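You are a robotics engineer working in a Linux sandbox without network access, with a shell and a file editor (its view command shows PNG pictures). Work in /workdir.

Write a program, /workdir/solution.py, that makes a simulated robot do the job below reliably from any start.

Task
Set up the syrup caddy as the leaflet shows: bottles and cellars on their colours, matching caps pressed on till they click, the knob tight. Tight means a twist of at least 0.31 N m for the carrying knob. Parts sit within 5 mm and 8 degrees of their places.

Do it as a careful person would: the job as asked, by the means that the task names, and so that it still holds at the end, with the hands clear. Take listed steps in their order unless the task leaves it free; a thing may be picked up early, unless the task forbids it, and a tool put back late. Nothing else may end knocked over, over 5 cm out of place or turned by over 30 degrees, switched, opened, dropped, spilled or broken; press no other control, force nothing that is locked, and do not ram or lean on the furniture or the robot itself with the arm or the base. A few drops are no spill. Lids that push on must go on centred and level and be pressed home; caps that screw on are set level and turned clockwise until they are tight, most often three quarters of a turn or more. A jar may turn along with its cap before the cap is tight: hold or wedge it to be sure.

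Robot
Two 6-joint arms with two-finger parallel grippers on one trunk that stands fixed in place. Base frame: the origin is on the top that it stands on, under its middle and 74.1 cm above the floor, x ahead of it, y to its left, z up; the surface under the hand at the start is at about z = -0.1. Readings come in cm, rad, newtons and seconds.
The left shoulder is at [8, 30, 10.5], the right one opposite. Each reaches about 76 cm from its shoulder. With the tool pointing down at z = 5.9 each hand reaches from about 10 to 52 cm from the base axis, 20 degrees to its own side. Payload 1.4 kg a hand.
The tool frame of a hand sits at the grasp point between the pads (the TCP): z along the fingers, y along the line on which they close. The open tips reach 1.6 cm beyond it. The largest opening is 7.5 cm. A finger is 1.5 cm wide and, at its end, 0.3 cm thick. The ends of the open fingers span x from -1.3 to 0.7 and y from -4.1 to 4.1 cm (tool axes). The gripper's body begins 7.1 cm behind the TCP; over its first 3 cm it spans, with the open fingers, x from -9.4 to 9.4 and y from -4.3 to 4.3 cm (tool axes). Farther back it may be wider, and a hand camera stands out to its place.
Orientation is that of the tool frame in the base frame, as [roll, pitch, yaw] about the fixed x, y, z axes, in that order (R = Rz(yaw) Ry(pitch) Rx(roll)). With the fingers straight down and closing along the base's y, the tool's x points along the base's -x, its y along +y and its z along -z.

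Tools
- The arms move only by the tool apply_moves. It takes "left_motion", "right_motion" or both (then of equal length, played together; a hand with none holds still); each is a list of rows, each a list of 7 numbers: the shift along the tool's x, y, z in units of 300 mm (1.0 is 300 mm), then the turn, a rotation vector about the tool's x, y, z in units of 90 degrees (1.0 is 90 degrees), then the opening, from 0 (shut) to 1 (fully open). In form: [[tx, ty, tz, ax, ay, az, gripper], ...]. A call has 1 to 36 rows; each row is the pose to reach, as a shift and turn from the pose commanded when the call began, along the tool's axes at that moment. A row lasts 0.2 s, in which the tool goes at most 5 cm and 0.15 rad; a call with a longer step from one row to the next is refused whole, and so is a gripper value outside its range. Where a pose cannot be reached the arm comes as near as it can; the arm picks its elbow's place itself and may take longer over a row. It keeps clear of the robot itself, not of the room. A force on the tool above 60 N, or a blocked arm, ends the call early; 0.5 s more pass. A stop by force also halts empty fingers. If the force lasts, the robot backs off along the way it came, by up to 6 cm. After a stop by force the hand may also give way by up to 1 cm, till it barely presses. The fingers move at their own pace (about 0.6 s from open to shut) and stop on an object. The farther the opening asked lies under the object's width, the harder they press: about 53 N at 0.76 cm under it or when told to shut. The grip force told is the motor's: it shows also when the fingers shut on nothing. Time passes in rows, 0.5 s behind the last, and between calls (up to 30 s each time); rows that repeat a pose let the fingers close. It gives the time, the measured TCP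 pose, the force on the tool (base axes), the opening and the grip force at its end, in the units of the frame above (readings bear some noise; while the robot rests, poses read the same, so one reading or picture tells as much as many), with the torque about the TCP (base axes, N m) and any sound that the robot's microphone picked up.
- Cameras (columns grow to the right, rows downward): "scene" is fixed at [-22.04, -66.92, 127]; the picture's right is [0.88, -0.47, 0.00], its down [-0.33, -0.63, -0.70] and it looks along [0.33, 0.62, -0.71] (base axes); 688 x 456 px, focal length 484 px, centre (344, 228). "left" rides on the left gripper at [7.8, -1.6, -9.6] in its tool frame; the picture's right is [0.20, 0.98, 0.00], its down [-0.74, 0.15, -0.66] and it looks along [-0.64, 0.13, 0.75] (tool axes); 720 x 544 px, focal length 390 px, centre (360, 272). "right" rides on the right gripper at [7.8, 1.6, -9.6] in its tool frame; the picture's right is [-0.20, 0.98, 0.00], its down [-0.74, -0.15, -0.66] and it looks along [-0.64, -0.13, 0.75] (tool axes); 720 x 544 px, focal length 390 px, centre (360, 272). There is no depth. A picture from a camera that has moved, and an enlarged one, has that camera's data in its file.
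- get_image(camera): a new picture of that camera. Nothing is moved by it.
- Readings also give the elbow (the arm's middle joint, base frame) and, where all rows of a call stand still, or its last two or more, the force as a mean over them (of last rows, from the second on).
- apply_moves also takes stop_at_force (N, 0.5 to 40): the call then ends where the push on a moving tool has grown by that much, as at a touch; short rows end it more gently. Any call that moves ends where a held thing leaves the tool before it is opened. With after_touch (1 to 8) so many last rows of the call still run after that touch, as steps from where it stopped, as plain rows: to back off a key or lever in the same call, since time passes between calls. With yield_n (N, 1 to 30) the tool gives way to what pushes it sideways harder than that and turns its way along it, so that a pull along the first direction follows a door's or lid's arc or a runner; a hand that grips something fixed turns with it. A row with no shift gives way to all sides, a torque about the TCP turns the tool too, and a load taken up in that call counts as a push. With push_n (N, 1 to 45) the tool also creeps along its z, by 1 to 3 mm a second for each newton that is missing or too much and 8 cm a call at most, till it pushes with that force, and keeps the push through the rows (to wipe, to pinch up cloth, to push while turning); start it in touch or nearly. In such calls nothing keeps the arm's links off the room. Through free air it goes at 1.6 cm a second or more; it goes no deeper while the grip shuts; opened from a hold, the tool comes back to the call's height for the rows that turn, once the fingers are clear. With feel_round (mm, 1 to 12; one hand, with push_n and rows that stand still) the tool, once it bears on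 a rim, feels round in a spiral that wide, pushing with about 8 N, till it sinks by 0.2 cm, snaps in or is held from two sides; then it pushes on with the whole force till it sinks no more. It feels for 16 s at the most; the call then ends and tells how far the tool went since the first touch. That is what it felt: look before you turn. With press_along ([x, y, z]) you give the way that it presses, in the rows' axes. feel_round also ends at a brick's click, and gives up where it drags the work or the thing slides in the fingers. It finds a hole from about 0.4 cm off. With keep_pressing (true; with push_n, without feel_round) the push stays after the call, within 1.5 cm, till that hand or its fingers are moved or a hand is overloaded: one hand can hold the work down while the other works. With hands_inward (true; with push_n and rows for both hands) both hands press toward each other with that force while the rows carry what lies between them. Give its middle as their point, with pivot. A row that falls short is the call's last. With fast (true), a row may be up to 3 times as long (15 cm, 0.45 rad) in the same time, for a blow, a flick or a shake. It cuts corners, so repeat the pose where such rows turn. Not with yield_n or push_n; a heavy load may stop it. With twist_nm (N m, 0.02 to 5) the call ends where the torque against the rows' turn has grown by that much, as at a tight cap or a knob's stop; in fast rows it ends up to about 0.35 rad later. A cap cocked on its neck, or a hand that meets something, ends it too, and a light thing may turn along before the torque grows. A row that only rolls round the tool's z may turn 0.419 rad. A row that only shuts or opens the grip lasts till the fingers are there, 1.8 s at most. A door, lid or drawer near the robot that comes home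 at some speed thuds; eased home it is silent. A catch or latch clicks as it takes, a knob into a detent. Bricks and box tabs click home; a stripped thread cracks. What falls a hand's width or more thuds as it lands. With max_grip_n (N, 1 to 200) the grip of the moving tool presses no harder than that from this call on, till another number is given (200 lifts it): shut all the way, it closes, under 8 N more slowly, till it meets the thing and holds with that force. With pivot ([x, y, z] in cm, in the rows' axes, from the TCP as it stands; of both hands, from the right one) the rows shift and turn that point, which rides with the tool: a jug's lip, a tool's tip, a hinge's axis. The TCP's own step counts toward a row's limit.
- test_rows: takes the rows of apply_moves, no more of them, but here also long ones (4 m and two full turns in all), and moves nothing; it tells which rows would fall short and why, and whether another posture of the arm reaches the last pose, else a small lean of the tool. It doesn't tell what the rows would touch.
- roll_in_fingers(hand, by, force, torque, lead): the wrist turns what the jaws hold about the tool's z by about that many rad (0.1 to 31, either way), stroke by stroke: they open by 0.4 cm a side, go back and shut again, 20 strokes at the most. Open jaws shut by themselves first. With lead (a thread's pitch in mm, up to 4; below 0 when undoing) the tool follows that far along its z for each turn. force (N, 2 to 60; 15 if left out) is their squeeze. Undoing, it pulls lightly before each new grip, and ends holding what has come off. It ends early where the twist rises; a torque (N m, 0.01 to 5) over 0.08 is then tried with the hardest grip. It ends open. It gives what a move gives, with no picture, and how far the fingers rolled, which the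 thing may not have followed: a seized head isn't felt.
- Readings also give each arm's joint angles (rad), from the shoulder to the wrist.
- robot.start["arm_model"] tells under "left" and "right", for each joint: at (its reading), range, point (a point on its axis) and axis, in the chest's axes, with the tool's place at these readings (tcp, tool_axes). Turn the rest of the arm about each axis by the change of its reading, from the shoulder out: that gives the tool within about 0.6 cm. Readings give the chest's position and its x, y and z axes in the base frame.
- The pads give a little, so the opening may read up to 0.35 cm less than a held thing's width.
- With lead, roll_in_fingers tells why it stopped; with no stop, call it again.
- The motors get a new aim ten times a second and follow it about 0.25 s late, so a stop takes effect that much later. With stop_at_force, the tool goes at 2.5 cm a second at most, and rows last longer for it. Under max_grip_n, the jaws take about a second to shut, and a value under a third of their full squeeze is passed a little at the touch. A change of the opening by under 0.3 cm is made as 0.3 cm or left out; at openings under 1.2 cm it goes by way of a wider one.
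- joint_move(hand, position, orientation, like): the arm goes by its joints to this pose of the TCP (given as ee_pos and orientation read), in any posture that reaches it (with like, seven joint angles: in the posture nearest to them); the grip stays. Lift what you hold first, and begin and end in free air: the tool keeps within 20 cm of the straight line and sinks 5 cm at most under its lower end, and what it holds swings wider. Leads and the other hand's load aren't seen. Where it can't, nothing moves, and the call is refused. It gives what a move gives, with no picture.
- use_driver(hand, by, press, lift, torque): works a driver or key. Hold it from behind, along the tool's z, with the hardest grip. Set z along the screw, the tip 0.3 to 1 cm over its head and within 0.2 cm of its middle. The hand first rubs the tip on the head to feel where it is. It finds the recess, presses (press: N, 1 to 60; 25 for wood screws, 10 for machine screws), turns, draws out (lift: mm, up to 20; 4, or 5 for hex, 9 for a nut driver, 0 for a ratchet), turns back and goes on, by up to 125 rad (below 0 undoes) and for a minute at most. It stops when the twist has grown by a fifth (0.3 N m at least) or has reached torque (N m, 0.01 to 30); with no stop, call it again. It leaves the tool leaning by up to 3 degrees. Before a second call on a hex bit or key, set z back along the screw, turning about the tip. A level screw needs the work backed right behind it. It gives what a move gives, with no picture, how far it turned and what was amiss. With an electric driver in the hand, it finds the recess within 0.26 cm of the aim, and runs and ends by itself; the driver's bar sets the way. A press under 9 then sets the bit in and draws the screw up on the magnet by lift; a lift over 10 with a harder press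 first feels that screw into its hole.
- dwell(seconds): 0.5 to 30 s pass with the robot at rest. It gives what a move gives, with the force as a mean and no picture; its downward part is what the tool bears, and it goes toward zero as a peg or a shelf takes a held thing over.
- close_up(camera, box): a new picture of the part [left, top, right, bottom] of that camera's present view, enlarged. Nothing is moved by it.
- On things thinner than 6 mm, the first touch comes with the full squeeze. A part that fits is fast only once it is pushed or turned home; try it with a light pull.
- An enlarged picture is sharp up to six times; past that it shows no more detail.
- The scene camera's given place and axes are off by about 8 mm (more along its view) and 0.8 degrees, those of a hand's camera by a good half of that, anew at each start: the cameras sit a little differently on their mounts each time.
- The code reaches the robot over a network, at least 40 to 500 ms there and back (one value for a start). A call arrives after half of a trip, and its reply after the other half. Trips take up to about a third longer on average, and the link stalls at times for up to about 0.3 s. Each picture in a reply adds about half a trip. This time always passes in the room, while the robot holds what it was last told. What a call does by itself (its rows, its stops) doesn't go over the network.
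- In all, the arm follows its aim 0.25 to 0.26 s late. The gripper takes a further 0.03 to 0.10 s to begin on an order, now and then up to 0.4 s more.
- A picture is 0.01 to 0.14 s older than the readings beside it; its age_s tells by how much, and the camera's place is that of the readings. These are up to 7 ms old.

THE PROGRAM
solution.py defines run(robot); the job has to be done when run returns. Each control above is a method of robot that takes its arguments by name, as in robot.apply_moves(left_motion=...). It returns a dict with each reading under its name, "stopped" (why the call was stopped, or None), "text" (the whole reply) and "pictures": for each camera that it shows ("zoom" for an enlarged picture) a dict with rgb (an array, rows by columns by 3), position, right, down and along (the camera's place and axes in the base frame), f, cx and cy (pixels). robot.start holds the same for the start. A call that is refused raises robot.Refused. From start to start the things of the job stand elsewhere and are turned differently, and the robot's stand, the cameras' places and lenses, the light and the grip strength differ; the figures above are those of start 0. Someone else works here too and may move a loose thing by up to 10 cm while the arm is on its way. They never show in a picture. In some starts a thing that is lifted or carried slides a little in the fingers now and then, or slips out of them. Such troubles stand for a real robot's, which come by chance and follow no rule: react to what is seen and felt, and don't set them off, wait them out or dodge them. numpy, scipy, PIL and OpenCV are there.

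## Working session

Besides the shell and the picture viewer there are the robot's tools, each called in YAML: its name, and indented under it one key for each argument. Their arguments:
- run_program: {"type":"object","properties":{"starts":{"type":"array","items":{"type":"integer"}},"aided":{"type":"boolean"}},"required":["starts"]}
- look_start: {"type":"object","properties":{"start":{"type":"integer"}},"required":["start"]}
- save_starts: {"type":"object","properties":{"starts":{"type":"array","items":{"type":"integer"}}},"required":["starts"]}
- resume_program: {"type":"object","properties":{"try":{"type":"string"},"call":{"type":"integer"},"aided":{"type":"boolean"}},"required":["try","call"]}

Start 0 reads:
t: 0.0
left_ee_pos: [39.64, 29.62, 12.35]
left_orientation: [-3.136, -0.017, 3.14]
left_force: [0.1, 0.2, -0.2]
left_ft_torque: [0.01, 0.01, 0.0]
left_gripper_width: 7.5
left_grasp_force: 0.1
left_joint angles: [0.007, 0.442, 0.0, 1.292, 1.424, 1.566, 0.007]
left_elbow: [19.28, 29.91, 34.41]
right_ee_pos: [39.93, -29.63, 12.71]
right_orientation: [3.136, -0.021, -3.14]
right_force: [0.6, 0.5, 0.1]
right_ft_torque: [0.02, 0.02, 0.02]
right_gripper_width: 7.5
right_grasp_force: 0.1
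right_joint angles: [0.007, 0.461, 0.0, 1.253, 1.45, 1.566, 0.005]
right_elbow: [19.7, -29.89, 34.21]
chest position: [0.0, -0.01, 10.51]
chest axes: [[1.0, 0.0, 0.0], [0.0, 1.0, 0.0], [0.0, 0.0, 1.0]]
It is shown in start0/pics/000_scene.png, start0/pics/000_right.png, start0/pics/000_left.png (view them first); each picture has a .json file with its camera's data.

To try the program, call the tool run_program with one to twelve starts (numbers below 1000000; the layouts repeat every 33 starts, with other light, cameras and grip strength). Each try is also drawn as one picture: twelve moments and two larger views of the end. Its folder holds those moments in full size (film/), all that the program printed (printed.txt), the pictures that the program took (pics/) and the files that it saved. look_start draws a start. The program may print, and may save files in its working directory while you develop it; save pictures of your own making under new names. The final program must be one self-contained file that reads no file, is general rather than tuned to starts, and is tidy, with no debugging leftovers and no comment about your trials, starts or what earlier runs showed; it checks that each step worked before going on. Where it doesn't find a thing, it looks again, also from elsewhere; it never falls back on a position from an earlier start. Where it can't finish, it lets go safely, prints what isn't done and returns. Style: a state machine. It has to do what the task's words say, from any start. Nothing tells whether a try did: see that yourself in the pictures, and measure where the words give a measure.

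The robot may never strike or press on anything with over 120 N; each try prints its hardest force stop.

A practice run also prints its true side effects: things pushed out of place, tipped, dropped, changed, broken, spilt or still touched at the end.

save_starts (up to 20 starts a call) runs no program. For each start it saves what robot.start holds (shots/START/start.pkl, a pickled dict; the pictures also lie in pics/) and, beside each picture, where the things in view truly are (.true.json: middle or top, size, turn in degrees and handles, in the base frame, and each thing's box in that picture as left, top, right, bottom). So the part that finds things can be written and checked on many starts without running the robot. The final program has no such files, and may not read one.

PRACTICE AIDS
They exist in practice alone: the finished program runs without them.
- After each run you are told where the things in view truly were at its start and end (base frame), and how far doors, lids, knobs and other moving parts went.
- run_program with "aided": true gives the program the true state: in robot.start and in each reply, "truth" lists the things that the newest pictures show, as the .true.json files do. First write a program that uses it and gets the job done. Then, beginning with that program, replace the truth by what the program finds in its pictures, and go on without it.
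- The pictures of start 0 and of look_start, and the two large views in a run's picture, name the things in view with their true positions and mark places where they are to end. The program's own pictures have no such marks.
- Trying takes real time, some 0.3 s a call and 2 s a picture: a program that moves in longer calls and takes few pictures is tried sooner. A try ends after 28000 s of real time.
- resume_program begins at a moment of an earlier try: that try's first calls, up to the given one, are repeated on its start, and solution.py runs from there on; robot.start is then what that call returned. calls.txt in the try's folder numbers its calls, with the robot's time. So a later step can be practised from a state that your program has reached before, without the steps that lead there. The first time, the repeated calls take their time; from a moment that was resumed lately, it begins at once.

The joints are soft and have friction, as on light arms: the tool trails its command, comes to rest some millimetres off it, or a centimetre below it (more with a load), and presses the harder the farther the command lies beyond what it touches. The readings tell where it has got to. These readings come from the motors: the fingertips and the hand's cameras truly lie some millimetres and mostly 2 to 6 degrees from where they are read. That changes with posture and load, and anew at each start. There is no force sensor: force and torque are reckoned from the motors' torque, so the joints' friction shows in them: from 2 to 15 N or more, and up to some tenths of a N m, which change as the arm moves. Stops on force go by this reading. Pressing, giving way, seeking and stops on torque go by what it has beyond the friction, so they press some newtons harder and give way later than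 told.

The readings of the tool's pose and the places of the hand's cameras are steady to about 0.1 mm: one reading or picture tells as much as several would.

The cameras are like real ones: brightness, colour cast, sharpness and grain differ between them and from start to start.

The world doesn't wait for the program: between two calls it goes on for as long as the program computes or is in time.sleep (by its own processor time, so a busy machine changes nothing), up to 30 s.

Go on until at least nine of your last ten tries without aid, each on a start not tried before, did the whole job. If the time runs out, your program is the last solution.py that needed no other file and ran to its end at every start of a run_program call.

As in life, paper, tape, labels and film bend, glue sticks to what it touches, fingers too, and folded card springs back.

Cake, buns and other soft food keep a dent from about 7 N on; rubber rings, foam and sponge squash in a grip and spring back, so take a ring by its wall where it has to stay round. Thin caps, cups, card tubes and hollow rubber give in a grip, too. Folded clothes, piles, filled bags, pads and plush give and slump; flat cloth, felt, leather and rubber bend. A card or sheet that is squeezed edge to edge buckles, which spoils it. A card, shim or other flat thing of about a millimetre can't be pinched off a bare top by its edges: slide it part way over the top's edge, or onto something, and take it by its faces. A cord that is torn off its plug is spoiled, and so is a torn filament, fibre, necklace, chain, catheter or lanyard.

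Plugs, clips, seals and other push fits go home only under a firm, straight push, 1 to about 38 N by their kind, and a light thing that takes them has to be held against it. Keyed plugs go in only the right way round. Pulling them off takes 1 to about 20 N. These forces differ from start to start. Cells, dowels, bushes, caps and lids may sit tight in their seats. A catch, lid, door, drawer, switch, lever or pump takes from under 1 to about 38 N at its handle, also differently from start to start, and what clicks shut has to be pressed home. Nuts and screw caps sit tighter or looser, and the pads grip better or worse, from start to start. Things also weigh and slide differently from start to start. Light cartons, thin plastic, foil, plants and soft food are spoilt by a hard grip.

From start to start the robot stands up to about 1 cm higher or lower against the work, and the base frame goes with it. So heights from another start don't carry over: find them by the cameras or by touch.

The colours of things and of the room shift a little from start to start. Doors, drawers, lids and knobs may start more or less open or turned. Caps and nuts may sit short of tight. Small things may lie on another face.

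```bash
cd /workdir; ls -laR . | head -50; for f in start0/pics/*.json; do echo $f; cat $f; echo; done; nproc; free -g; python3 -V; pip list 2>/dev/null
```

```text
.:
total 16
drwxr-xr-x  4 agent agent 4096 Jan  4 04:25 .
drwxr-xr-x 22 root  root  4096 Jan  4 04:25 ..
drwxr-xr-x  2 agent agent 4096 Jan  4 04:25 pics
drwxr-xr-x  3 agent agent 4096 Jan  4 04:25 start0

./pics:
total 8
drwxr-xr-x 2 agent agent 4096 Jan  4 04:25 .
drwxr-xr-x 4 agent agent 4096 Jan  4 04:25 ..

./start0:
total 12
drwxr-xr-x 3 agent agent 4096 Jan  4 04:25 .
drwxr-xr-x 4 agent agent 4096 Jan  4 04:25 ..
drwxr-xr-x 2 agent agent 4096 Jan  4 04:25 pics

./start0/pics:
total 1680
drwxr-xr-x 2 agent agent   4096 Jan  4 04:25 .
drwxr-xr-x 3 agent agent   4096 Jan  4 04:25 ..
-rw-r--r-- 1 agent agent    194 Jan  1  1970 000_left.json
-rw-r--r-- 1 agent agent 572686 Jan  1  1970 000_left.png
-rw-r--r-- 1 agent agent    197 Jan  1  1970 000_right.json
-rw-r--r-- 1 agent agent 585027 Jan  1  1970 000_right.png
-rw-r--r-- 1 agent agent    196 Jan  1  1970 000_scene.json
-rw-r--r-- 1 agent agent 537712 Jan  1  1970 000_scene.png
start0/pics/000_left.json
{"position": [31.9, 28.1, 22.16], "right": [-0.2024, 0.9793, -0.0046], "down": [0.7491, 0.1578, 0.6434], "along": [0.6307, 0.1268, -0.7655], "f": 389.6, "cx": 360.0, "cy": 272.0, "age_s": 0.032}
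start0/pics/000_right.json
{"position": [32.24, -28.14, 22.42], "right": [0.2011, 0.9796, -0.0009], "down": [0.7519, -0.1538, 0.6412], "along": [0.628, -0.1296, -0.7674], "f": 389.6, "cx": 360.0, "cy": 272.0, "age_s": 0.026}
start0/pics/000_scene.json
{"position": [-22.04, -66.92, 127.0], "right": [0.8845, -0.4665, 0.0], "down": [-0.3316, -0.6289, -0.7033], "along": [0.328, 0.6221, -0.7109], "f": 483.5, "cx": 344.0, "cy": 228.0, "age_s": 0.032}
2
               total        used        free      shared  buff/cache   available
Mem:               3           0           3           0           0           3
Swap:              0           0           0
Python 3.13.15
```

View /workdir/start0/pics/000_scene.png

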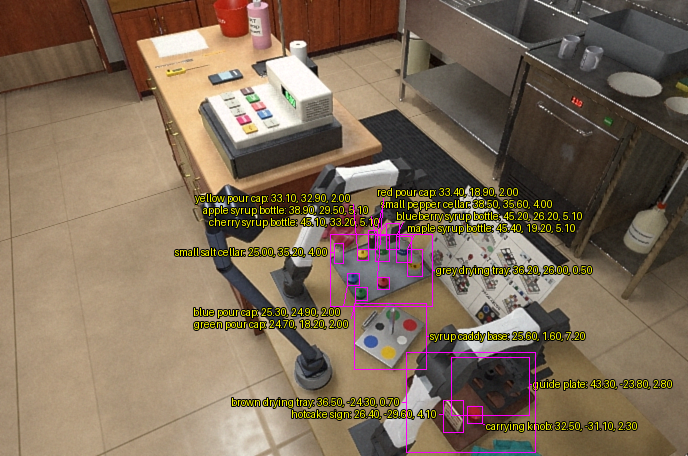

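View /workdir/start0/pics/000_left.png

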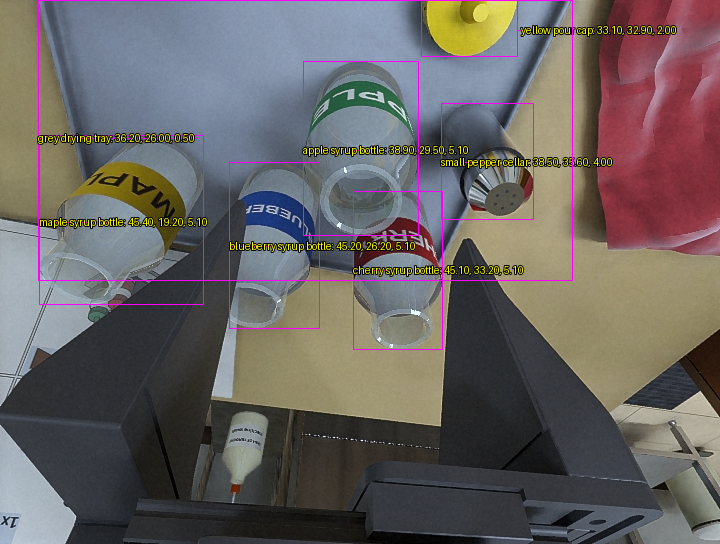

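View /workdir/start0/pics/000_right.png

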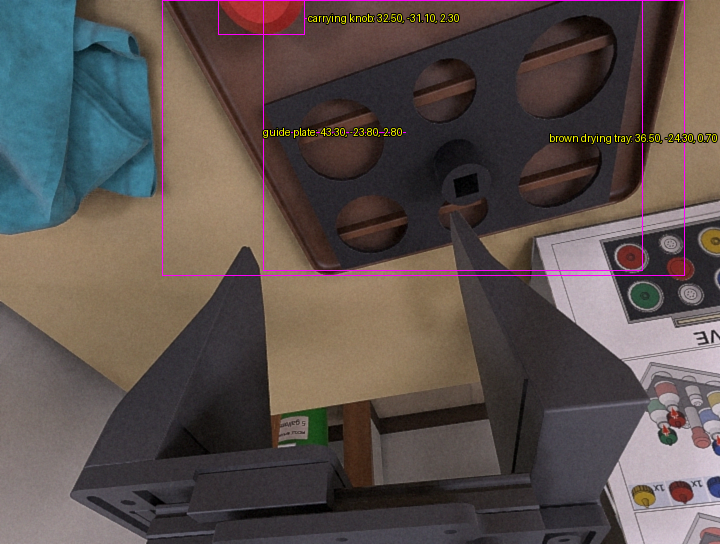

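save_starts:
  starts: [0,1,2,3,4,5,6,7,8,9,10,11,12,13,14,15,16,17,18,19]

```text
shots/0: start.pkl, pics/000_scene.true.json, pics/000_right.true.json, pics/000_left.true.json
shots/1: start.pkl, pics/000_scene.true.json, pics/000_right.true.json, pics/000_left.true.json
shots/2: start.pkl, pics/000_scene.true.json, pics/000_right.true.json, pics/000_left.true.json
shots/3: start.pkl, pics/000_scene.true.json, pics/000_right.true.json, pics/000_left.true.json
shots/4: start.pkl, pics/000_scene.true.json, pics/000_right.true.json, pics/000_left.true.json
shots/5: start.pkl, pics/000_scene.true.json, pics/000_right.true.json, pics/000_left.true.json
shots/6: start.pkl, pics/000_scene.true.json, pics/000_right.true.json, pics/000_left.true.json
shots/7: start.pkl, pics/000_scene.true.json, pics/000_right.true.json, pics/000_left.true.json
shots/8: start.pkl, pics/000_scene.true.json, pics/000_right.true.json, pics/000_left.true.json
shots/9: start.pkl, pics/000_scene.true.json, pics/000_right.true.json, pics/000_left.true.json
shots/10: start.pkl, pics/000_scene.true.json, pics/000_right.true.json, pics/000_left.true.json
shots/11: start.pkl, pics/000_scene.true.json, pics/000_right.true.json, pics/000_left.true.json
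shots/12: start.pkl, pics/000_scene.true.json, pics/000_right.true.json, pics/000_left.true.json
shots/13: start.pkl, pics/000_scene.true.json, pics/000_right.true.json, pics/000_left.true.json
shots/14: start.pkl, pics/000_scene.true.json, pics/000_right.true.json, pics/000_left.true.json
shots/15: start.pkl, pics/000_scene.true.json, pics/000_right.true.json, pics/000_left.true.json
shots/16: start.pkl, pics/000_scene.true.json, pics/000_right.true.json, pics/000_left.true.json
shots/17: start.pkl, pics/000_scene.true.json, pics/000_right.true.json, pics/000_left.true.json
shots/18: start.pkl, pics/000_scene.true.json, pics/000_right.true.json, pics/000_left.true.json
shots/19: start.pkl, pics/000_scene.true.json, pics/000_right.true.json, pics/000_left.true.json
```

look_start:
  start: 1

```text
t: 0.0
left_ee_pos: [39.69, 29.63, 10.69]
left_orientation: [-3.136, -0.007, 3.14]
left_force: [-0.3, 0.1, 0.1]
left_ft_torque: [-0.01, -0.02, 0.02]
left_gripper_width: 7.5
left_grasp_force: 0.1
left_joint angles: [0.007, 0.431, 0.0, 1.37, 1.346, 1.566, 0.007]
left_elbow: [19.0, 29.89, 34.49]
right_ee_pos: [39.82, -29.65, 12.1]
right_orientation: [3.138, -0.021, -3.14]
right_force: [-0.3, 0.9, -0.1]
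right_ft_torque: [-0.02, -0.03, 0.03]
right_gripper_width: 7.5
right_grasp_force: 0.2
right_joint angles: [0.007, 0.454, 0.0, 1.286, 1.424, 1.567, 0.005]
right_elbow: [19.6, -29.9, 34.2]
chest position: [-0.0, 0.01, 10.51]
chest axes: [[1.0, 0.0, 0.0], [0.0, 1.0, 0.0], [0.0, 0.0, 1.0]]
pictures: runs/002_start1/pics/000_scene.png, runs/002_start1/pics/000_right.png, runs/002_start1/pics/000_left.png
```

```bash
cd /workdir; ls -R shots/0 runs; cat shots/0/pics/*.true.json; python3 -c "
import pickle,numpy as np
s=pickle.load(open('shots/0/start.pkl','rb'))
for k,v in s.items():
    if k=='pictures':
        for c,p in v.items(): print(c,{a:(b if a!='rgb' else b.shape) for a,b in p.items()})
    else: print(k,repr(v))
import scipy,cv2,PIL
print(np.__version__,scipy.__version__,cv2.__version__,PIL.__version__)
"
```

```text
runs:
002_start1

runs/002_start1:
pics

runs/002_start1/pics:
000_left.json
000_left.png
000_right.json
000_right.png
000_scene.json
000_scene.png

shots/0:
pics
start.pkl

shots/0/pics:
000_left.json
000_left.png
000_left.true.json
000_right.json
000_right.png
000_right.true.json
000_scene.json
000_scene.png
000_scene.true.json
{"time_s": 0.0, "things": [{"name": "syrup caddy base", "centre": [25.6, 1.6, 7.2], "size": [19.0, 15.2, 14.5], "yaw": 27.0, "tilt": 0, "foot_top_z": [-0.1, 14.4]}, {"name": "maple syrup bottle", "centre": [45.4, 19.2, 5.1], "size": [4.6, 4.6, 9.6], "yaw": -89.0, "tilt": 0, "foot_top_z": [0.3, 9.9], "box": [39, 135, 203, 304]}, {"name": "cherry syrup bottle", "centre": [45.1, 33.2, 5.1], "size": [4.6, 4.6, 9.6], "yaw": -89.0, "tilt": 0, "foot_top_z": [0.3, 9.9], "box": [353, 191, 442, 349]}, {"name": "blueberry syrup bottle", "centre": [45.2, 26.2, 5.1], "size": [4.6, 4.6, 9.6], "yaw": -89.0, "tilt": 0, "foot_top_z": [0.3, 9.9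], "box": [229, 162, 319, 328]}, {"name": "apple syrup bottle", "centre": [38.9, 29.5, 5.1], "size": [4.6, 4.6, 9.6], "yaw": -89.0, "tilt": 0, "foot_top_z": [0.3, 9.9], "box": [303, 61, 418, 235]}, {"name": "small salt cellar", "centre": [25.0, 35.2, 4.0], "size": [3.0, 3.0, 7.4], "yaw": -60.0, "tilt": 0, "foot_top_z": [0.3, 7.7]}, {"name": "small pepper cellar", "centre": [38.5, 35.6, 4.0], "size": [3.0, 3.0, 7.4], "yaw": -45.0, "tilt": 0, "foot_top_z": [0.3, 7.7], "box": [441, 103, 533, 219]}, {"name": "guide plate", "centre": [43.3, -23.8, 2.8], "size": [18.4, 12.6, 3.2], "yaw": -86.0, "tilt": 0, "foot_top_z": [1.2, 4.4]}, {"name": "hotcake sign", "centre": [26.4, -29.6, 4.1], "size": [6.0, 0.4, 7.5], "yaw": -86.0, "tilt": 0, "foot_top_z": [0.3, 7.8]}, {"name": "yellow pour cap", "centre": [33.1, 32.9, 2.0], "size": [3.8, 3.8, 3.3], "yaw": -89.0, "tilt": 0, "foot_top_z": [0.3, 3.6], "box": [421, 0, 517, 56]}, {"name": "red pour cap", "centre": [33.4, 18.9, 2.0], "size": [3.8, 3.8, 3.3], "yaw": -89.0, "tilt": 0, "foot_top_z": [0.3, 3.6]}, {"name": "blue pour cap", "centre": [25.3, 24.9, 2.0], "size": [3.8, 3.8, 3.3], "yaw": 60.0, "tilt": 0, "foot_top_z": [0.3, 3.6]}, {"name": "green pour cap", "centre": [24.7, 18.2, 2.0], "size": [3.8, 3.8, 3.3], "yaw": 149.0, "tilt": 0, "foot_top_z": [0.3, 3.6]}, {"name": "carrying knob", "centre": [32.5, -31.1, 2.3], "size": [3.6, 3.6, 3.9], "yaw": -86.0, "tilt": 0, "foot_top_z": [0.3, 4.2]}, {"name": "grey drying tray", "centre": [36.2, 26.0, 0.5], "size": [23.0, 28.0, 1.1], "yaw": -89.0, "tilt": 0, "foot_top_z": [-0.1, 1.0], "box": [38, 0, 572, 280]}, {"name": "brown drying tray", "centre": [36.5, -24.3, 0.7], "size": [23.0, 28.0, 1.6], "yaw": -86.0, "tilt": 0, "foot_top_z": [-0.1, 1.5]}]}{"time_s": 0.0, "things": [{"name": "syrup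 caddy base", "centre": [25.6, 1.6, 7.2], "size": [19.0, 15.2, 14.5], "yaw": 27.0, "tilt": 0, "foot_top_z": [-0.1, 14.4]}, {"name": "maple syrup bottle", "centre": [45.4, 19.2, 5.1], "size": [4.6, 4.6, 9.6], "yaw": -89.0, "tilt": 0, "foot_top_z": [0.3, 9.9]}, {"name": "cherry syrup bottle", "centre": [45.1, 33.2, 5.1], "size": [4.6, 4.6, 9.6], "yaw": -89.0, "tilt": 0, "foot_top_z": [0.3, 9.9]}, {"name": "blueberry syrup bottle", "centre": [45.2, 26.2, 5.1], "size": [4.6, 4.6, 9.6], "yaw": -89.0, "tilt": 0, "foot_top_z": [0.3, 9.9]}, {"name": "apple syrup bottle", "centre": [38.9, 29.5, 5.1], "size": [4.6, 4.6, 9.6], "yaw": -89.0, "tilt": 0, "foot_top_z": [0.3, 9.9]}, {"name": "small salt cellar", "centre": [25.0, 35.2, 4.0], "size": [3.0, 3.0, 7.4], "yaw": -60.0, "tilt": 0, "foot_top_z": [0.3, 7.7]}, {"name": "small pepper cellar", "centre": [38.5, 35.6, 4.0], "size": [3.0, 3.0, 7.4], "yaw": -45.0, "tilt": 0, "foot_top_z": [0.3, 7.7]}, {"name": "guide plate", "centre": [43.3, -23.8, 2.8], "size": [18.4, 12.6, 3.2], "yaw": -86.0, "tilt": 0, "foot_top_z": [1.2, 4.4], "box": [263, 0, 642, 270]}, {"name": "hotcake sign", "centre": [26.4, -29.6, 4.1], "size": [6.0, 0.4, 7.5], "yaw": -86.0, "tilt": 0, "foot_top_z": [0.3, 7.8]}, {"name": "yellow pour cap", "centre": [33.1, 32.9, 2.0], "size": [3.8, 3.8, 3.3], "yaw": -89.0, "tilt": 0, "foot_top_z": [0.3, 3.6]}, {"name": "red pour cap", "centre": [33.4, 18.9, 2.0], "size": [3.8, 3.8, 3.3], "yaw": -89.0, "tilt": 0, "foot_top_z": [0.3, 3.6]}, {"name": "blue pour cap", "centre": [25.3, 24.9, 2.0], "size": [3.8, 3.8, 3.3], "yaw": 60.0, "tilt": 0, "foot_top_z": [0.3, 3.6]}, {"name": "green pour cap", "centre": [24.7, 18.2, 2.0], "size": [3.8, 3.8, 3.3], "yaw": 149.0, "tilt": 0, "foot_top_z": [0.3, 3.6]}, {"name": "carrying knob", "centre":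 [32.5, -31.1, 2.3], "size": [3.6, 3.6, 3.9], "yaw": -86.0, "tilt": 0, "foot_top_z": [0.3, 4.2], "box": [218, 0, 304, 34]}, {"name": "grey drying tray", "centre": [36.2, 26.0, 0.5], "size": [23.0, 28.0, 1.1], "yaw": -89.0, "tilt": 0, "foot_top_z": [-0.1, 1.0]}, {"name": "brown drying tray", "centre": [36.5, -24.3, 0.7], "size": [23.0, 28.0, 1.6], "yaw": -86.0, "tilt": 0, "foot_top_z": [-0.1, 1.5], "box": [162, 0, 684, 275]}]}{"time_s": 0.0, "things": [{"name": "syrup caddy base", "centre": [25.6, 1.6, 7.2], "size": [19.0, 15.2, 14.5], "yaw": 27.0, "tilt": 0, "foot_top_z": [-0.1, 14.4], "box": [354, 303, 426, 369]}, {"name": "maple syrup bottle", "centre": [45.4, 19.2, 5.1], "size": [4.6, 4.6, 9.6], "yaw": -89.0, "tilt": 0, "foot_top_z": [0.3, 9.9], "box": [407, 249, 422, 276]}, {"name": "cherry syrup bottle", "centre": [45.1, 33.2, 5.1], "size": [4.6, 4.6, 9.6], "yaw": -89.0, "tilt": 0, "foot_top_z": [0.3, 9.9], "box": [386, 223, 399, 249]}, {"name": "blueberry syrup bottle", "centre": [45.2, 26.2, 5.1], "size": [4.6, 4.6, 9.6], "yaw": -89.0, "tilt": 0, "foot_top_z": [0.3, 9.9], "box": [396, 236, 411, 262]}, {"name": "apple syrup bottle", "centre": [38.9, 29.5, 5.1], "size": [4.6, 4.6, 9.6], "yaw": -89.0, "tilt": 0, "foot_top_z": [0.3, 9.9], "box": [375, 235, 389, 261]}, {"name": "small salt cellar", "centre": [25.0, 35.2, 4.0], "size": [3.0, 3.0, 7.4], "yaw": -60.0, "tilt": 0, "foot_top_z": [0.3, 7.7], "box": [334, 243, 343, 263]}, {"name": "small pepper cellar", "centre": [38.5, 35.6, 4.0], "size": [3.0, 3.0, 7.4], "yaw": -45.0, "tilt": 0, "foot_top_z": [0.3, 7.7], "box": [368, 230, 377, 249]}, {"name": "guide plate", "centre": [43.3, -23.8, 2.8], "size": [18.4, 12.6, 3.2], "yaw": -86.0, "tilt": 0, "foot_top_z": [1.2, 4.4], "box": [451, 357, 529, 415]}, {"name": "hotcake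 sign", "centre": [26.4, -29.6, 4.1], "size": [6.0, 0.4, 7.5], "yaw": -86.0, "tilt": 0, "foot_top_z": [0.3, 7.8], "box": [443, 400, 463, 432]}, {"name": "yellow pour cap", "centre": [33.1, 32.9, 2.0], "size": [3.8, 3.8, 3.3], "yaw": -89.0, "tilt": 0, "foot_top_z": [0.3, 3.6], "box": [357, 249, 368, 260]}, {"name": "red pour cap", "centre": [33.4, 18.9, 2.0], "size": [3.8, 3.8, 3.3], "yaw": -89.0, "tilt": 0, "foot_top_z": [0.3, 3.6], "box": [377, 277, 389, 289]}, {"name": "blue pour cap", "centre": [25.3, 24.9, 2.0], "size": [3.8, 3.8, 3.3], "yaw": 60.0, "tilt": 0, "foot_top_z": [0.3, 3.6], "box": [347, 273, 359, 285]}, {"name": "green pour cap", "centre": [24.7, 18.2, 2.0], "size": [3.8, 3.8, 3.3], "yaw": 149.0, "tilt": 0, "foot_top_z": [0.3, 3.6], "box": [355, 287, 367, 300]}, {"name": "carrying knob", "centre": [32.5, -31.1, 2.3], "size": [3.6, 3.6, 3.9], "yaw": -86.0, "tilt": 0, "foot_top_z": [0.3, 4.2], "box": [467, 406, 482, 423]}, {"name": "grey drying tray", "centre": [36.2, 26.0, 0.5], "size": [23.0, 28.0, 1.1], "yaw": -89.0, "tilt": 0, "foot_top_z": [-0.1, 1.0], "box": [330, 234, 432, 306]}, {"name": "brown drying tray", "centre": [36.5, -24.3, 0.7], "size": [23.0, 28.0, 1.6], "yaw": -86.0, "tilt": 0, "foot_top_z": [-0.1, 1.5], "box": [406, 352, 535, 452]}]}stopped None
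text 't: 0.0\nleft_ee_pos: [39.64, 29.62, 12.35]\nleft_orientation: [-3.136, -0.017, 3.14]\nleft_force: [0.1, 0.2, -0.2]\nleft_ft_torque: [0.01, 0.01, 0.0]\nleft_gripper_width: 7.5\nleft_grasp_force: 0.1\nleft_joint angles: [0.007, 0.442, 0.0, 1.292, 1.424, 1.566, 0.007]\nleft_elbow: [19.28, 29.91, 34.41]\nright_ee_pos: [39.93, -29.63, 12.71]\nright_orientation: [3.136, -0.021, -3.14]\nright_force: [0.6, 0.5, 0.1]\nright_ft_torque: [0.02, 0.02, 0.02]\nright_gripper_width: 7.5\nright_grasp_force: 0.1\nright_joint angles: [0.007, 0.461, 0.0, 1.253, 1.45, 1.566, 0.005]\nright_elbow: [19.7, -29.89, 34.21]\nchest position: [0.0, -0.01, 10.51]\nchest axes: [[1.0, 0.0, 0.0], [0.0, 1.0, 0.0], [0.0, 0.0, 1.0]]'
t 0.0
left_ee_pos [39.64, 29.62, 12.35]
left_orientation [-3.136, -0.017, 3.14]
left_force [0.1, 0.2, -0.2]
left_ft_torque [0.01, 0.01, 0.0]
left_gripper_width 7.5
left_grasp_force 0.1
left_joint angles [0.007, 0.442, 0.0, 1.292, 1.424, 1.566, 0.007]
left_elbow [19.28, 29.91, 34.41]
right_ee_pos [39.93, -29.63, 12.71]
right_orientation [3.136, -0.021, -3.14]
right_force [0.6, 0.5, 0.1]
right_ft_torque [0.02, 0.02, 0.02]
right_gripper_width 7.5
right_grasp_force 0.1
right_joint angles [0.007, 0.461, 0.0, 1.253, 1.45, 1.566, 0.005]
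right_elbow [19.7, -29.89, 34.21]
chest position [0.0, -0.01, 10.51]
chest axes [[1.0, 0.0, 0.0], [0.0, 1.0, 0.0], [0.0, 0.0, 1.0]]
scene {'position': array([-22.04, -66.92, 127.  ]), 'right': array([ 0.8845, -0.4665,  0.    ]), 'down': array([-0.3316, -0.6289, -0.7033]), 'along': array([ 0.328 ,  0.6221, -0.7109]), 'f': 483.5, 'cx': 344.0, 'cy': 228.0, 'age_s': 0.032, 'rgb': (456, 688, 3)}
right {'position': array([ 32.24, -28.14,  22.42]), 'right': array([ 2.011e-01,  9.796e-01, -9.000e-04]), 'down': array([ 0.7519, -0.1538,  0.6412]), 'along': array([ 0.628 , -0.1296, -0.7674]), 'f': 389.6, 'cx': 360.0, 'cy': 272.0, 'age_s': 0.026, 'rgb': (544, 720, 3)}
left {'position': array([31.9 , 28.1 , 22.16]), 'right': array([-0.2024,  0.9793, -0.0046]), 'down': array([0.7491, 0.1578, 0.6434]), 'along': array([ 0.6307,  0.1268, -0.7655]), 'f': 389.6, 'cx': 360.0, 'cy': 272.0, 'age_s': 0.032, 'rgb': (544, 720, 3)}
arm_model {'left': {'at': [0.0075, 0.44174, 0.0, 1.29224, 1.42436, 1.56521, 0.00646], 'range': [[-2.58309, 3.01942], [-1.53589, 2.05949], [0.0, 0.0], [0.03491, 3.05433], [-1.53589, 1.53589], [0.03491, 3.10669], [-2.05949, 2.05949]], 'point': [[6.0, 30.0, -4.09], [8.0, 29.98, 0.0], [8.0, 29.98, 0.0], [19.29, 29.9, 23.87], [44.44, 29.71, 25.81], [48.26, 29.68, 18.34], [44.25, 29.69, 14.88]], 'axis': [[0.0, 0.0, -1.0], [0.0075, 1.0, 0.0], [0.0, 0.0, 0.0], [0.0075, 1.0, 0.0], [0.0075, 1.0, 0.0], [0.9998, -0.0075, -0.0168], [0.0168, 0.0054, 0.9998]], 'slides': [False, False, False, False, False, False, False], 'tcp': [39.63, 29.63, 1.85], 'tool_axes': [[-0.9999, 0.0011, 0.0168], [0.001, 1.0, -0.0054], [-0.0168, -0.0054, -0.9998]]}, 'right': {'at': [0.00733, 0.46007, 0.0, 1.25245, 1.4495, 1.56504, 0.00576], 'range': [[-2.58309, 3.01942], [-1.53589, 2.05949], [0.0, 0.0], [0.03491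, 3.05433], [-1.53589, 1.53589], [0.03491, 3.10669], [-2.05949, 2.05949]], 'point': [[6.0, -30.0, -4.09], [8.0, -29.98, 0.0], [8.0, -29.98, 0.0], [19.72, -29.9, 23.66], [44.82, -29.71, 26.14], [48.62, -29.69, 18.66], [44.6, -29.7, 15.21]], 'axis': [[0.0, 0.0, 1.0], [-0.0073, 1.0, 0.0], [0.0, 0.0, 0.0], [-0.0073, 1.0, 0.0], [-0.0073, 1.0, 0.0], [-0.9998, -0.0073, 0.0205], [-0.0205, 0.0056, -0.9998]], 'slides': [False, False, False, False, False, False, False], 'tcp': [39.93, -29.63, 2.2], 'tool_axes': [[-0.9998, -0.0016, 0.0205], [-0.0015, 1.0, 0.0056], [-0.0205, 0.0056, -0.9998]]}}
2.3.5 1.16.1 4.12.0 12.3.0
```

View /workdir/runs/002_start1/pics/000_scene.png

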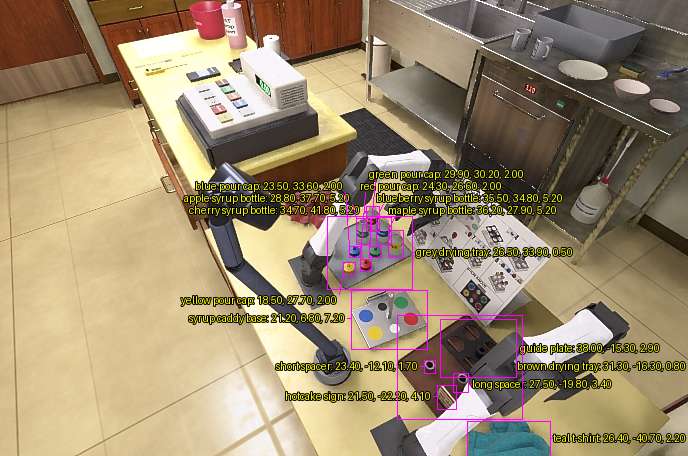

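```bash
cd /workdir; python3 - <<'E'
import json,glob,collections
for s in range(20):
    d={}
    for c in ['scene','left','right']:
        for t in json.load(open(f'shots/{s}/pics/000_{c}.true.json'))['things']:
            d[t['name']]=t
    print(s)
    for n,t in d.items():
        print('   ',n,t['centre'],t['size'],t['yaw'],t['tilt'],t['foot_top_z'],{k:v for k,v in t.items() if k not in ('name','centre','size','yaw','tilt','foot_top_z','box')} or '') if s<4 else None
    if s>=4: print('   ',[(n,t['centre'][:2],t['yaw']) for n,t in d.items() if 'base' in n or 'tray' in n or 'plate' in n], len(d))
E
python3 - <<'E'
import pickle,numpy as np,cv2
ims=[]
for s in range(20):
    d=pickle.load(open(f'/workdir/shots/{s}/start.pkl','rb'))
    ims.append(d['pictures']['scene']['rgb'])
    print(s,ims[-1].shape,d['pictures']['scene']['position'],d['pictures']['scene']['f'],d['pictures']['left']['f'],d['pictures']['right']['f'])
for k in range(0,20,4):
    a=np.vstack([np.hstack(ims[k:k+2]),np.hstack(ims[k+2:k+4])])
    cv2.imwrite(f'/workdir/pics/sc{k}.png',a[:,:,::-1])
E
```

```text
0
    syrup caddy base [25.6, 1.6, 7.2] [19.0, 15.2, 14.5] 27.0 0 [-0.1, 14.4] 
    maple syrup bottle [45.4, 19.2, 5.1] [4.6, 4.6, 9.6] -89.0 0 [0.3, 9.9] 
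    cherry syrup bottle [45.1, 33.2, 5.1] [4.6, 4.6, 9.6] -89.0 0 [0.3, 9.9] 
    blueberry syrup bottle [45.2, 26.2, 5.1] [4.6, 4.6, 9.6] -89.0 0 [0.3, 9.9] 
    apple syrup bottle [38.9, 29.5, 5.1] [4.6, 4.6, 9.6] -89.0 0 [0.3, 9.9] 
    small salt cellar [25.0, 35.2, 4.0] [3.0, 3.0, 7.4] -60.0 0 [0.3, 7.7] 
    small pepper cellar [38.5, 35.6, 4.0] [3.0, 3.0, 7.4] -45.0 0 [0.3, 7.7] 
    guide plate [43.3, -23.8, 2.8] [18.4, 12.6, 3.2] -86.0 0 [1.2, 4.4] 
    hotcake sign [26.4, -29.6, 4.1] [6.0, 0.4, 7.5] -86.0 0 [0.3, 7.8] 
    yellow pour cap [33.1, 32.9, 2.0] [3.8, 3.8, 3.3] -89.0 0 [0.3, 3.6] 
    red pour cap [33.4, 18.9, 2.0] [3.8, 3.8, 3.3] -89.0 0 [0.3, 3.6] 
    blue pour cap [25.3, 24.9, 2.0] [3.8, 3.8, 3.3] 60.0 0 [0.3, 3.6] 
    green pour cap [24.7, 18.2, 2.0] [3.8, 3.8, 3.3] 149.0 0 [0.3, 3.6] 
    carrying knob [32.5, -31.1, 2.3] [3.6, 3.6, 3.9] -86.0 0 [0.3, 4.2] 
    grey drying tray [36.2, 26.0, 0.5] [23.0, 28.0, 1.1] -89.0 0 [-0.1, 1.0] 
    brown drying tray [36.5, -24.3, 0.7] [23.0, 28.0, 1.6] -86.0 0 [-0.1, 1.5] 
1
    syrup caddy base [21.2, 6.8, 7.2] [19.0, 15.2, 14.5] -3.0 0 [0.0, 14.5] 
    maple syrup bottle [36.2, 27.9, 5.2] [4.6, 4.6, 9.6] -84.0 0 [0.4, 10.0] 
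    cherry syrup bottle [34.7, 41.8, 5.2] [4.6, 4.6, 9.6] -84.0 0 [0.4, 10.0] 
    blueberry syrup bottle [35.5, 34.8, 5.2] [4.6, 4.6, 9.6] -84.0 0 [0.4, 10.0] 
    apple syrup bottle [28.8, 37.7, 5.2] [4.6, 4.6, 9.6] -84.0 0 [0.4, 10.0] 
    guide plate [38.0, -15.3, 2.9] [18.4, 12.6, 3.2] -82.0 0 [1.3, 4.5] 
    short spacer [23.4, -12.1, 1.7] [2.6, 2.6, 2.6] 59.0 0 [0.4, 3.0] 
    long spacer [27.5, -19.8, 3.4] [2.6, 2.6, 6.1] 127.0 0 [0.4, 6.5] 
    hotcake sign [21.5, -22.2, 4.1] [6.0, 0.4, 7.5] -82.0 0 [0.4, 7.9] 
    yellow pour cap [18.5, 27.7, 2.0] [3.8, 3.8, 3.3] 82.0 0 [0.4, 3.7] 
    red pour cap [24.3, 26.6, 2.0] [3.8, 3.8, 3.3] -84.0 0 [0.4, 3.7] 
    blue pour cap [23.5, 33.6, 2.0] [3.8, 3.8, 3.3] -84.0 0 [0.4, 3.7] 
    green pour cap [29.9, 30.2, 2.0] [3.8, 3.8, 3.3] -84.0 0 [0.4, 3.7] 
    grey drying tray [26.5, 33.9, 0.5] [23.0, 28.0, 1.1] -84.0 0 [0.0, 1.1] 
    brown drying tray [31.3, -16.3, 0.8] [23.0, 28.0, 1.6] -82.0 0 [0.0, 1.6] 
0 (456, 688, 3) [-22.04 -66.92 127.  ] 483.5 389.6 389.6
1 (456, 688, 3) [-16.12 -42.56 103.96] 387.5 389.6 389.6
2 (456, 688, 3) [-10.75 -52.02 141.24] 463.1 389.6 389.6
3 (456, 688, 3) [-48.7  -31.12  85.85] 501.8 389.6 389.6
4 (456, 688, 3) [ -95.75 -117.38   86.32] 626.4 389.6 389.6
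5 (456, 688, 3) [   3.1  -128.21  125.78] 626.4 389.6 389.6
6 (456, 688, 3) [ -52.84 -108.68  129.28] 626.4 389.6 389.6
7 (456, 688, 3) [-13.69 -41.65 115.9 ] 362.0 389.6 389.6
8 (456, 688, 3) [-25.14 -15.76 119.45] 405.2 389.6 389.6
9 (456, 688, 3) [-58.31 -94.24 135.4 ] 626.4 389.6 389.6
10 (456, 688, 3) [-11.52 -24.22 116.27] 371.6 389.6 389.6
11 (456, 688, 3) [-28.26 -27.17 107.19] 419.3 389.6 389.6
12 (456, 688, 3) [-42.83 -67.73 105.38] 579.7 389.6 389.6
13 (456, 688, 3) [-26.19 -14.58 113.85] 369.5 389.6 389.6
14 (456, 688, 3) [-33.85 -63.18 123.34] 490.8 389.6 389.6
15 (456, 688, 3) [-15.29 -25.29 114.61] 372.0 389.6 389.6
16 (456, 688, 3) [ -59.6  -113.01  116.86] 626.4 389.6 389.6
17 (456, 688, 3) [-29.04 -57.23 132.49] 478.0 389.6 389.6
18 (456, 688, 3) [ -4.13  46.02 133.44] 396.5 389.6 389.6
19 (456, 688, 3) [-75.54 -43.2  102.82] 626.4 389.6 389.6Traceback (most recent call last):
  File "<stdin>", line 9, in <module>
KeyError: 'size'
```

```bash
cd /workdir; python3 - <<'E'
import json,glob,collections
odd=set()
for s in range(20):
    d={}
    for c in ['scene','left','right']:
        for t in json.load(open(f'shots/{s}/pics/000_{c}.true.json'))['things']:
            if 'size' not in t: odd.add(str({k:v for k,v in t.items() if k!='box'})); continue
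            d[t['name']]=t
    print(s,[(n[:5],t['centre'][:2],t['yaw']) for n,t in d.items() if 'base' in n or 'tray' in n or 'plate' in n], len(d))
print(odd)
E
```

```text
0 [('syrup', [25.6, 1.6], 27.0), ('guide', [43.3, -23.8], -86.0), ('grey ', [36.2, 26.0], -89.0), ('brown', [36.5, -24.3], -86.0)] 16
1 [('syrup', [21.2, 6.8], -3.0), ('guide', [38.0, -15.3], -82.0), ('grey ', [26.5, 33.9], -84.0), ('brown', [31.3, -16.3], -82.0)] 15
2 [('syrup', [31.9, 7.5], 12.0), ('guide', [45.6, -16.7], -85.0), ('grey ', [34.7, 31.5], -85.0), ('brown', [38.8, -17.3], -85.0)] 16
3 [('syrup', [32.2, -0.9], 86.0), ('guide', [36.5, -26.9], -98.0), ('grey ', [36.1, 22.5], -98.0), ('brown', [29.8, -26.0], -98.0)] 16
4 [('syrup', [26.3, -12.2], -176.0), ('guide', [43.4, -32.5], -82.0), ('brown', [36.7, -33.5], -82.0)] 16
5 [('syrup', [21.0, 12.6], -173.0), ('guide', [39.7, -4.3], -79.0)] 16
6 [('syrup', [38.7, 6.4], 86.0), ('guide', [51.5, -24.0], 105.0)] 16
7 [('syrup', [20.7, -12.0], -162.0), ('guide', [40.2, -33.8], -85.0), ('brown', [33.4, -34.4], -85.0)] 16
8 [('syrup', [37.8, 9.6], 20.0), ('guide', [47.9, -15.0], -82.0)] 16
9 [('syrup', [29.5, 5.3], -85.0), ('guide', [45.7, -18.5], -85.0)] 16
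10 [('syrup', [26.3, 2.9], -171.0), ('guide', [43.0, -19.6], -89.0)] 16
11 [('syrup', [30.1, 7.7], -89.0), ('guide', [45.1, -19.1], -87.0)] 16
12 [('syrup', [30.6, 4.5], -90.0), ('guide', [44.6, -20.5], -92.0)] 16
13 [('syrup', [32.9, -2.2], -102.0), ('guide', [37.2, -29.5], -101.0), ('brown', [30.5, -28.2], -101.0)] 16
14 [('syrup', [41.4, -1.1], 97.0), ('guide', [42.8, -25.5], -94.0), ('grey ', [39.3, 23.8], -94.0)] 16
15 [('syrup', [37.0, 5.9], -79.0), ('guide', [45.2, -19.6], -86.0)] 16
16 [('syrup', [26.4, 8.1], 8.0), ('guide', [45.8, -9.8], -81.0)] 15
17 [('syrup', [29.4, 4.0], -105.0), ('guide', [39.5, -26.7], 1.0)] 16
18 [('syrup', [23.0, -23.2], -113.0), ('guide', [32.8, -50.7], -104.0)] 15
19 [('syrup', [36.6, -2.2], 178.0), ('guide', [41.7, -27.3], -96.0)] 16
{"{'name': 'teal t-shirt', 'centre': [26.4, -40.7, 2.2], 'corners': [[30.6, -50.9, 1.0], [37.4, -34.0, 0.5], [23.5, -29.9, 1.5], [17.0, -42.1, 1.6]], 'top_z': 6.5, 'own_corners': [[23.6, -35.9, 0.3], [27.0, -41.0, 0.1], [20.6, -44.6, 0.1], [37.4, -35.1, 0.1]], 'lies_open': 0.22, 'neck': [30.4, -44.9, 0.2]}", "{'name': 'red napkin', 'centre': [39.4, 25.4, 1.3], 'corners': [[34.2, 11.9, 0.0], [49.7, 16.8, 1.4], [52.5, 30.2, -0.1], [33.2, 33.6, 1.4]], 'top_z': 5.6, 'own_corners': [[36.5, 29.1, -0.1], [30.6, 21.6, 1.2], [34.2, 11.9, 0.0], [52.5, 30.2, -0.1]], 'lies_open': 0.37}", "{'name': 'red napkin', 'centre': [21.2, 58.2, 1.4], 'corners': [[22.2, 43.8, 0.1], [34.2, 54.8, 1.5], [30.9, 68.1, 0.0], [12.1, 63.1, 1.6]], 'top_z': 5.7, 'own_corners': [[17.0, 60.3, 0.0], [14.8, 51.0, 1.3], [22.2, 43.8, 0.1], [30.9, 68.1, 0.0]], 'lies_open': 0.37}"}
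```

View /workdir/pics/sc0.png

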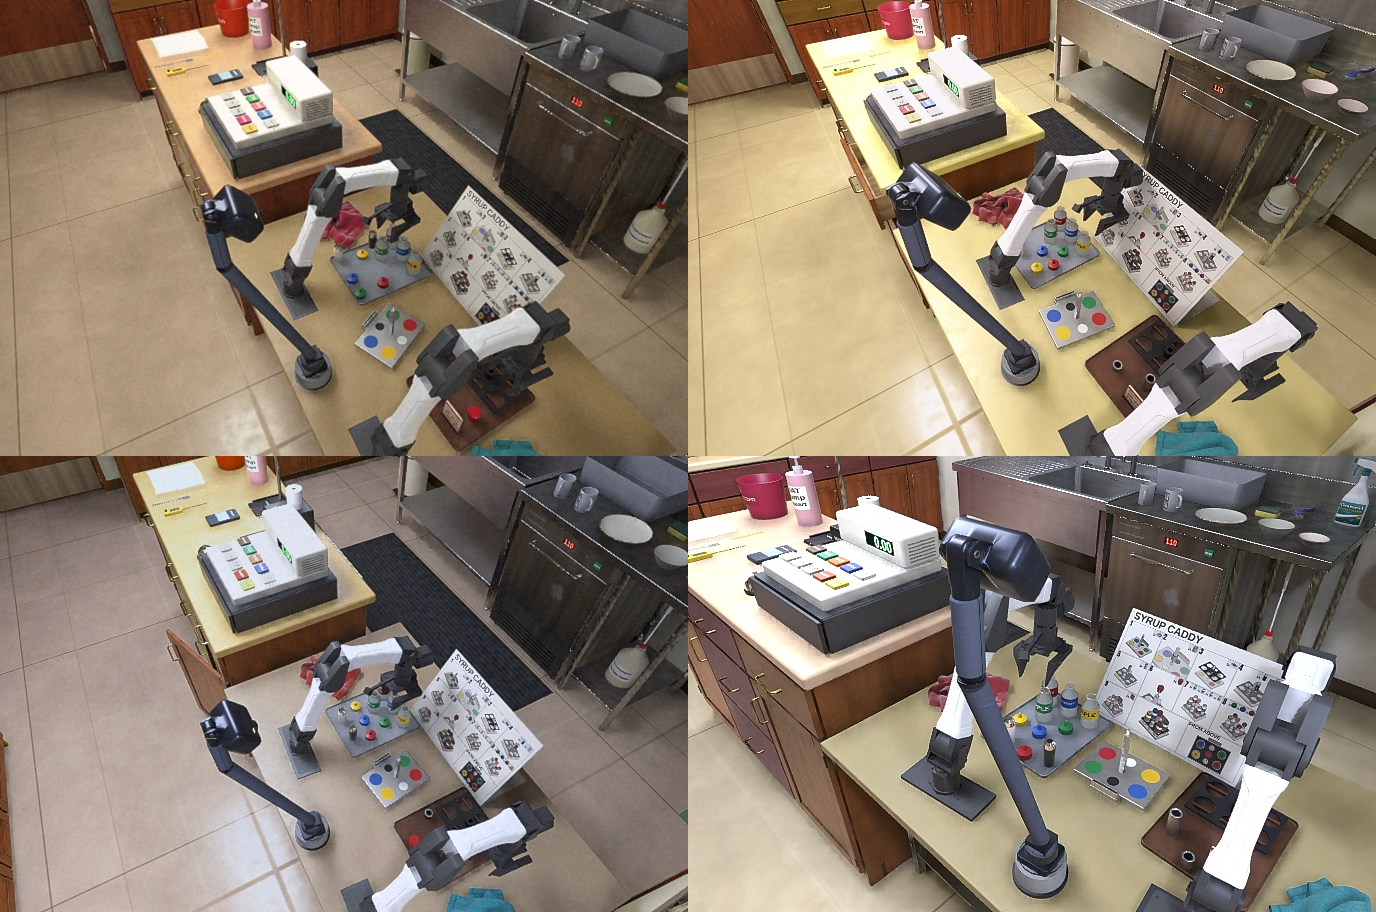

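View /workdir/pics/sc4.png

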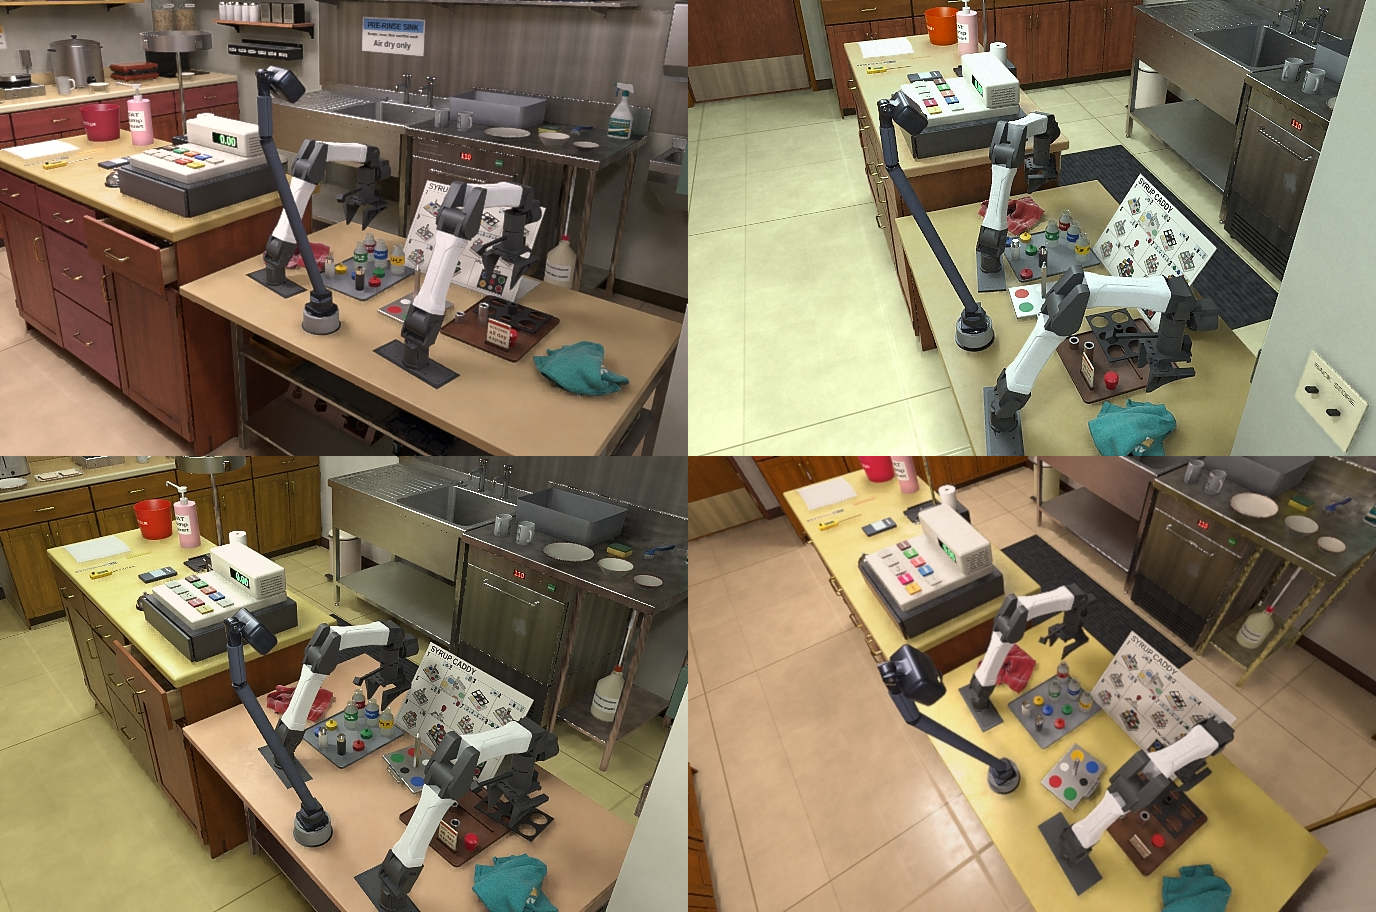

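```bash
cd /workdir; cat > solution.py <<'E'
import numpy as np
def run(robot):
    r=robot.close_up(camera='scene',box=[400,140,610,330])
    print(r['text'], {k:{a:(b if a!='rgb' else b.shape) for a,b in v.items()} for k,v in r['pictures'].items()})
    for box in ([420,150,520,225],[500,165,600,240],[410,205,510,280],[490,215,590,290],[470,255,570,330],[375,265,490,360],[315,220,420,325],[445,310,590,440]):
        robot.close_up(camera='scene',box=box)
    print([m for m in dir(robot) if not m.startswith('_')])
E
```

```text
(no output)
```

run_program:
  starts: [3]

```text
start 3: the program ran to its end; ended at 2 s after 9 calls; force stops 0; side effects: none; picture: runs/003_start3/film.png
truly, at the start (base frame, cm): syrup caddy base middle [32.2, -0.9, 6.4], turned 86.0 degrees; maple syrup bottle middle [44.1, 14.4, 4.3], turned -98.0 degrees; cherry syrup bottle middle [46.0, 28.3, 4.3], turned -98.0 degrees; blueberry syrup bottle middle [45.1, 21.3, 4.3], turned -98.0 degrees; apple syrup bottle middle [39.3, 25.6, 4.3], turned -98.0 degrees; small salt cellar middle [26.7, 27.8, 3.2], turned -98.0 degrees; small pepper cellar middle [25.8, 15.0, 3.2], turned -165.0 degrees; guide plate middle [36.5, -26.9, 2.0], turned -98.0 degrees; short spacer middle [18.4, -22.7, 0.8], turned 68.0 degrees; long spacer middle [24.1, -17.2, 2.6], turned 112.0 degrees; yellow pour cap middle [34.1, 29.8, 1.2], turned -98.0 degrees; red pour cap middle [24.6, 21.5, 1.2], turned -71.0 degrees; blue pour cap middle [33.2, 22.9, 1.2], turned -98.0 degrees; green pour cap middle [38.6, 18.1, 1.2], turned -98.0 degrees; grey drying tray middle [36.1, 22.5, -0.3], turned -98.0 degrees; brown drying tray middle [29.8, -26.0, -0.1], turned -98.0 degrees
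truly, at the end (base frame, cm): syrup caddy base middle [32.2, -0.9, 6.4], turned 86.0 degrees; maple syrup bottle middle [44.1, 14.4, 4.3], turned -98.0 degrees; cherry syrup bottle middle [46.0, 28.3, 4.3], turned -98.0 degrees; blueberry syrup bottle middle [45.1, 21.3, 4.3], turned -98.0 degrees; apple syrup bottle middle [39.3, 25.6, 4.3], turned -98.0 degrees; small salt cellar middle [26.7, 27.8, 3.2], turned -98.0 degrees; small pepper cellar middle [25.8, 15.0, 3.2], turned -165.0 degrees; guide plate middle [36.5, -26.9, 2.0], turned -98.0 degrees; short spacer middle [18.4, -22.7, 0.8], turned 68.0 degrees; long spacer middle [24.1, -17.2, 2.6], turned 112.0 degrees; hotcake sign middle [18.8, -29.0, 3.3], turned -98.0 degrees; yellow pour cap middle [34.1, 29.8, 1.2], turned -98.0 degrees; red pour cap middle [24.6, 21.5, 1.2], turned -71.0 degrees; blue pour cap middle [33.2, 22.9, 1.2], turned -98.0 degrees; green pour cap middle [38.6, 18.1, 1.2], turned -98.0 degrees; grey drying tray middle [36.1, 22.5, -0.3], turned -98.0 degrees
2.40 times; it has an f, cx and cy of its own {'zoom': {'position': array([-48.7 , -31.12,  85.85]), 'right': array([ 0.5754, -0.8179,  0.    ]), 'down': array([-0.4763, -0.3351, -0.8129]), 'along': array([ 0.6648,  0.4677, -0.5824]), 'f': 1204.3, 'cx': -42.4, 'cy': 211.2, 'age_s': 0.075, 'rgb': (456, 688, 3)}}
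['Refused', 'start']
```

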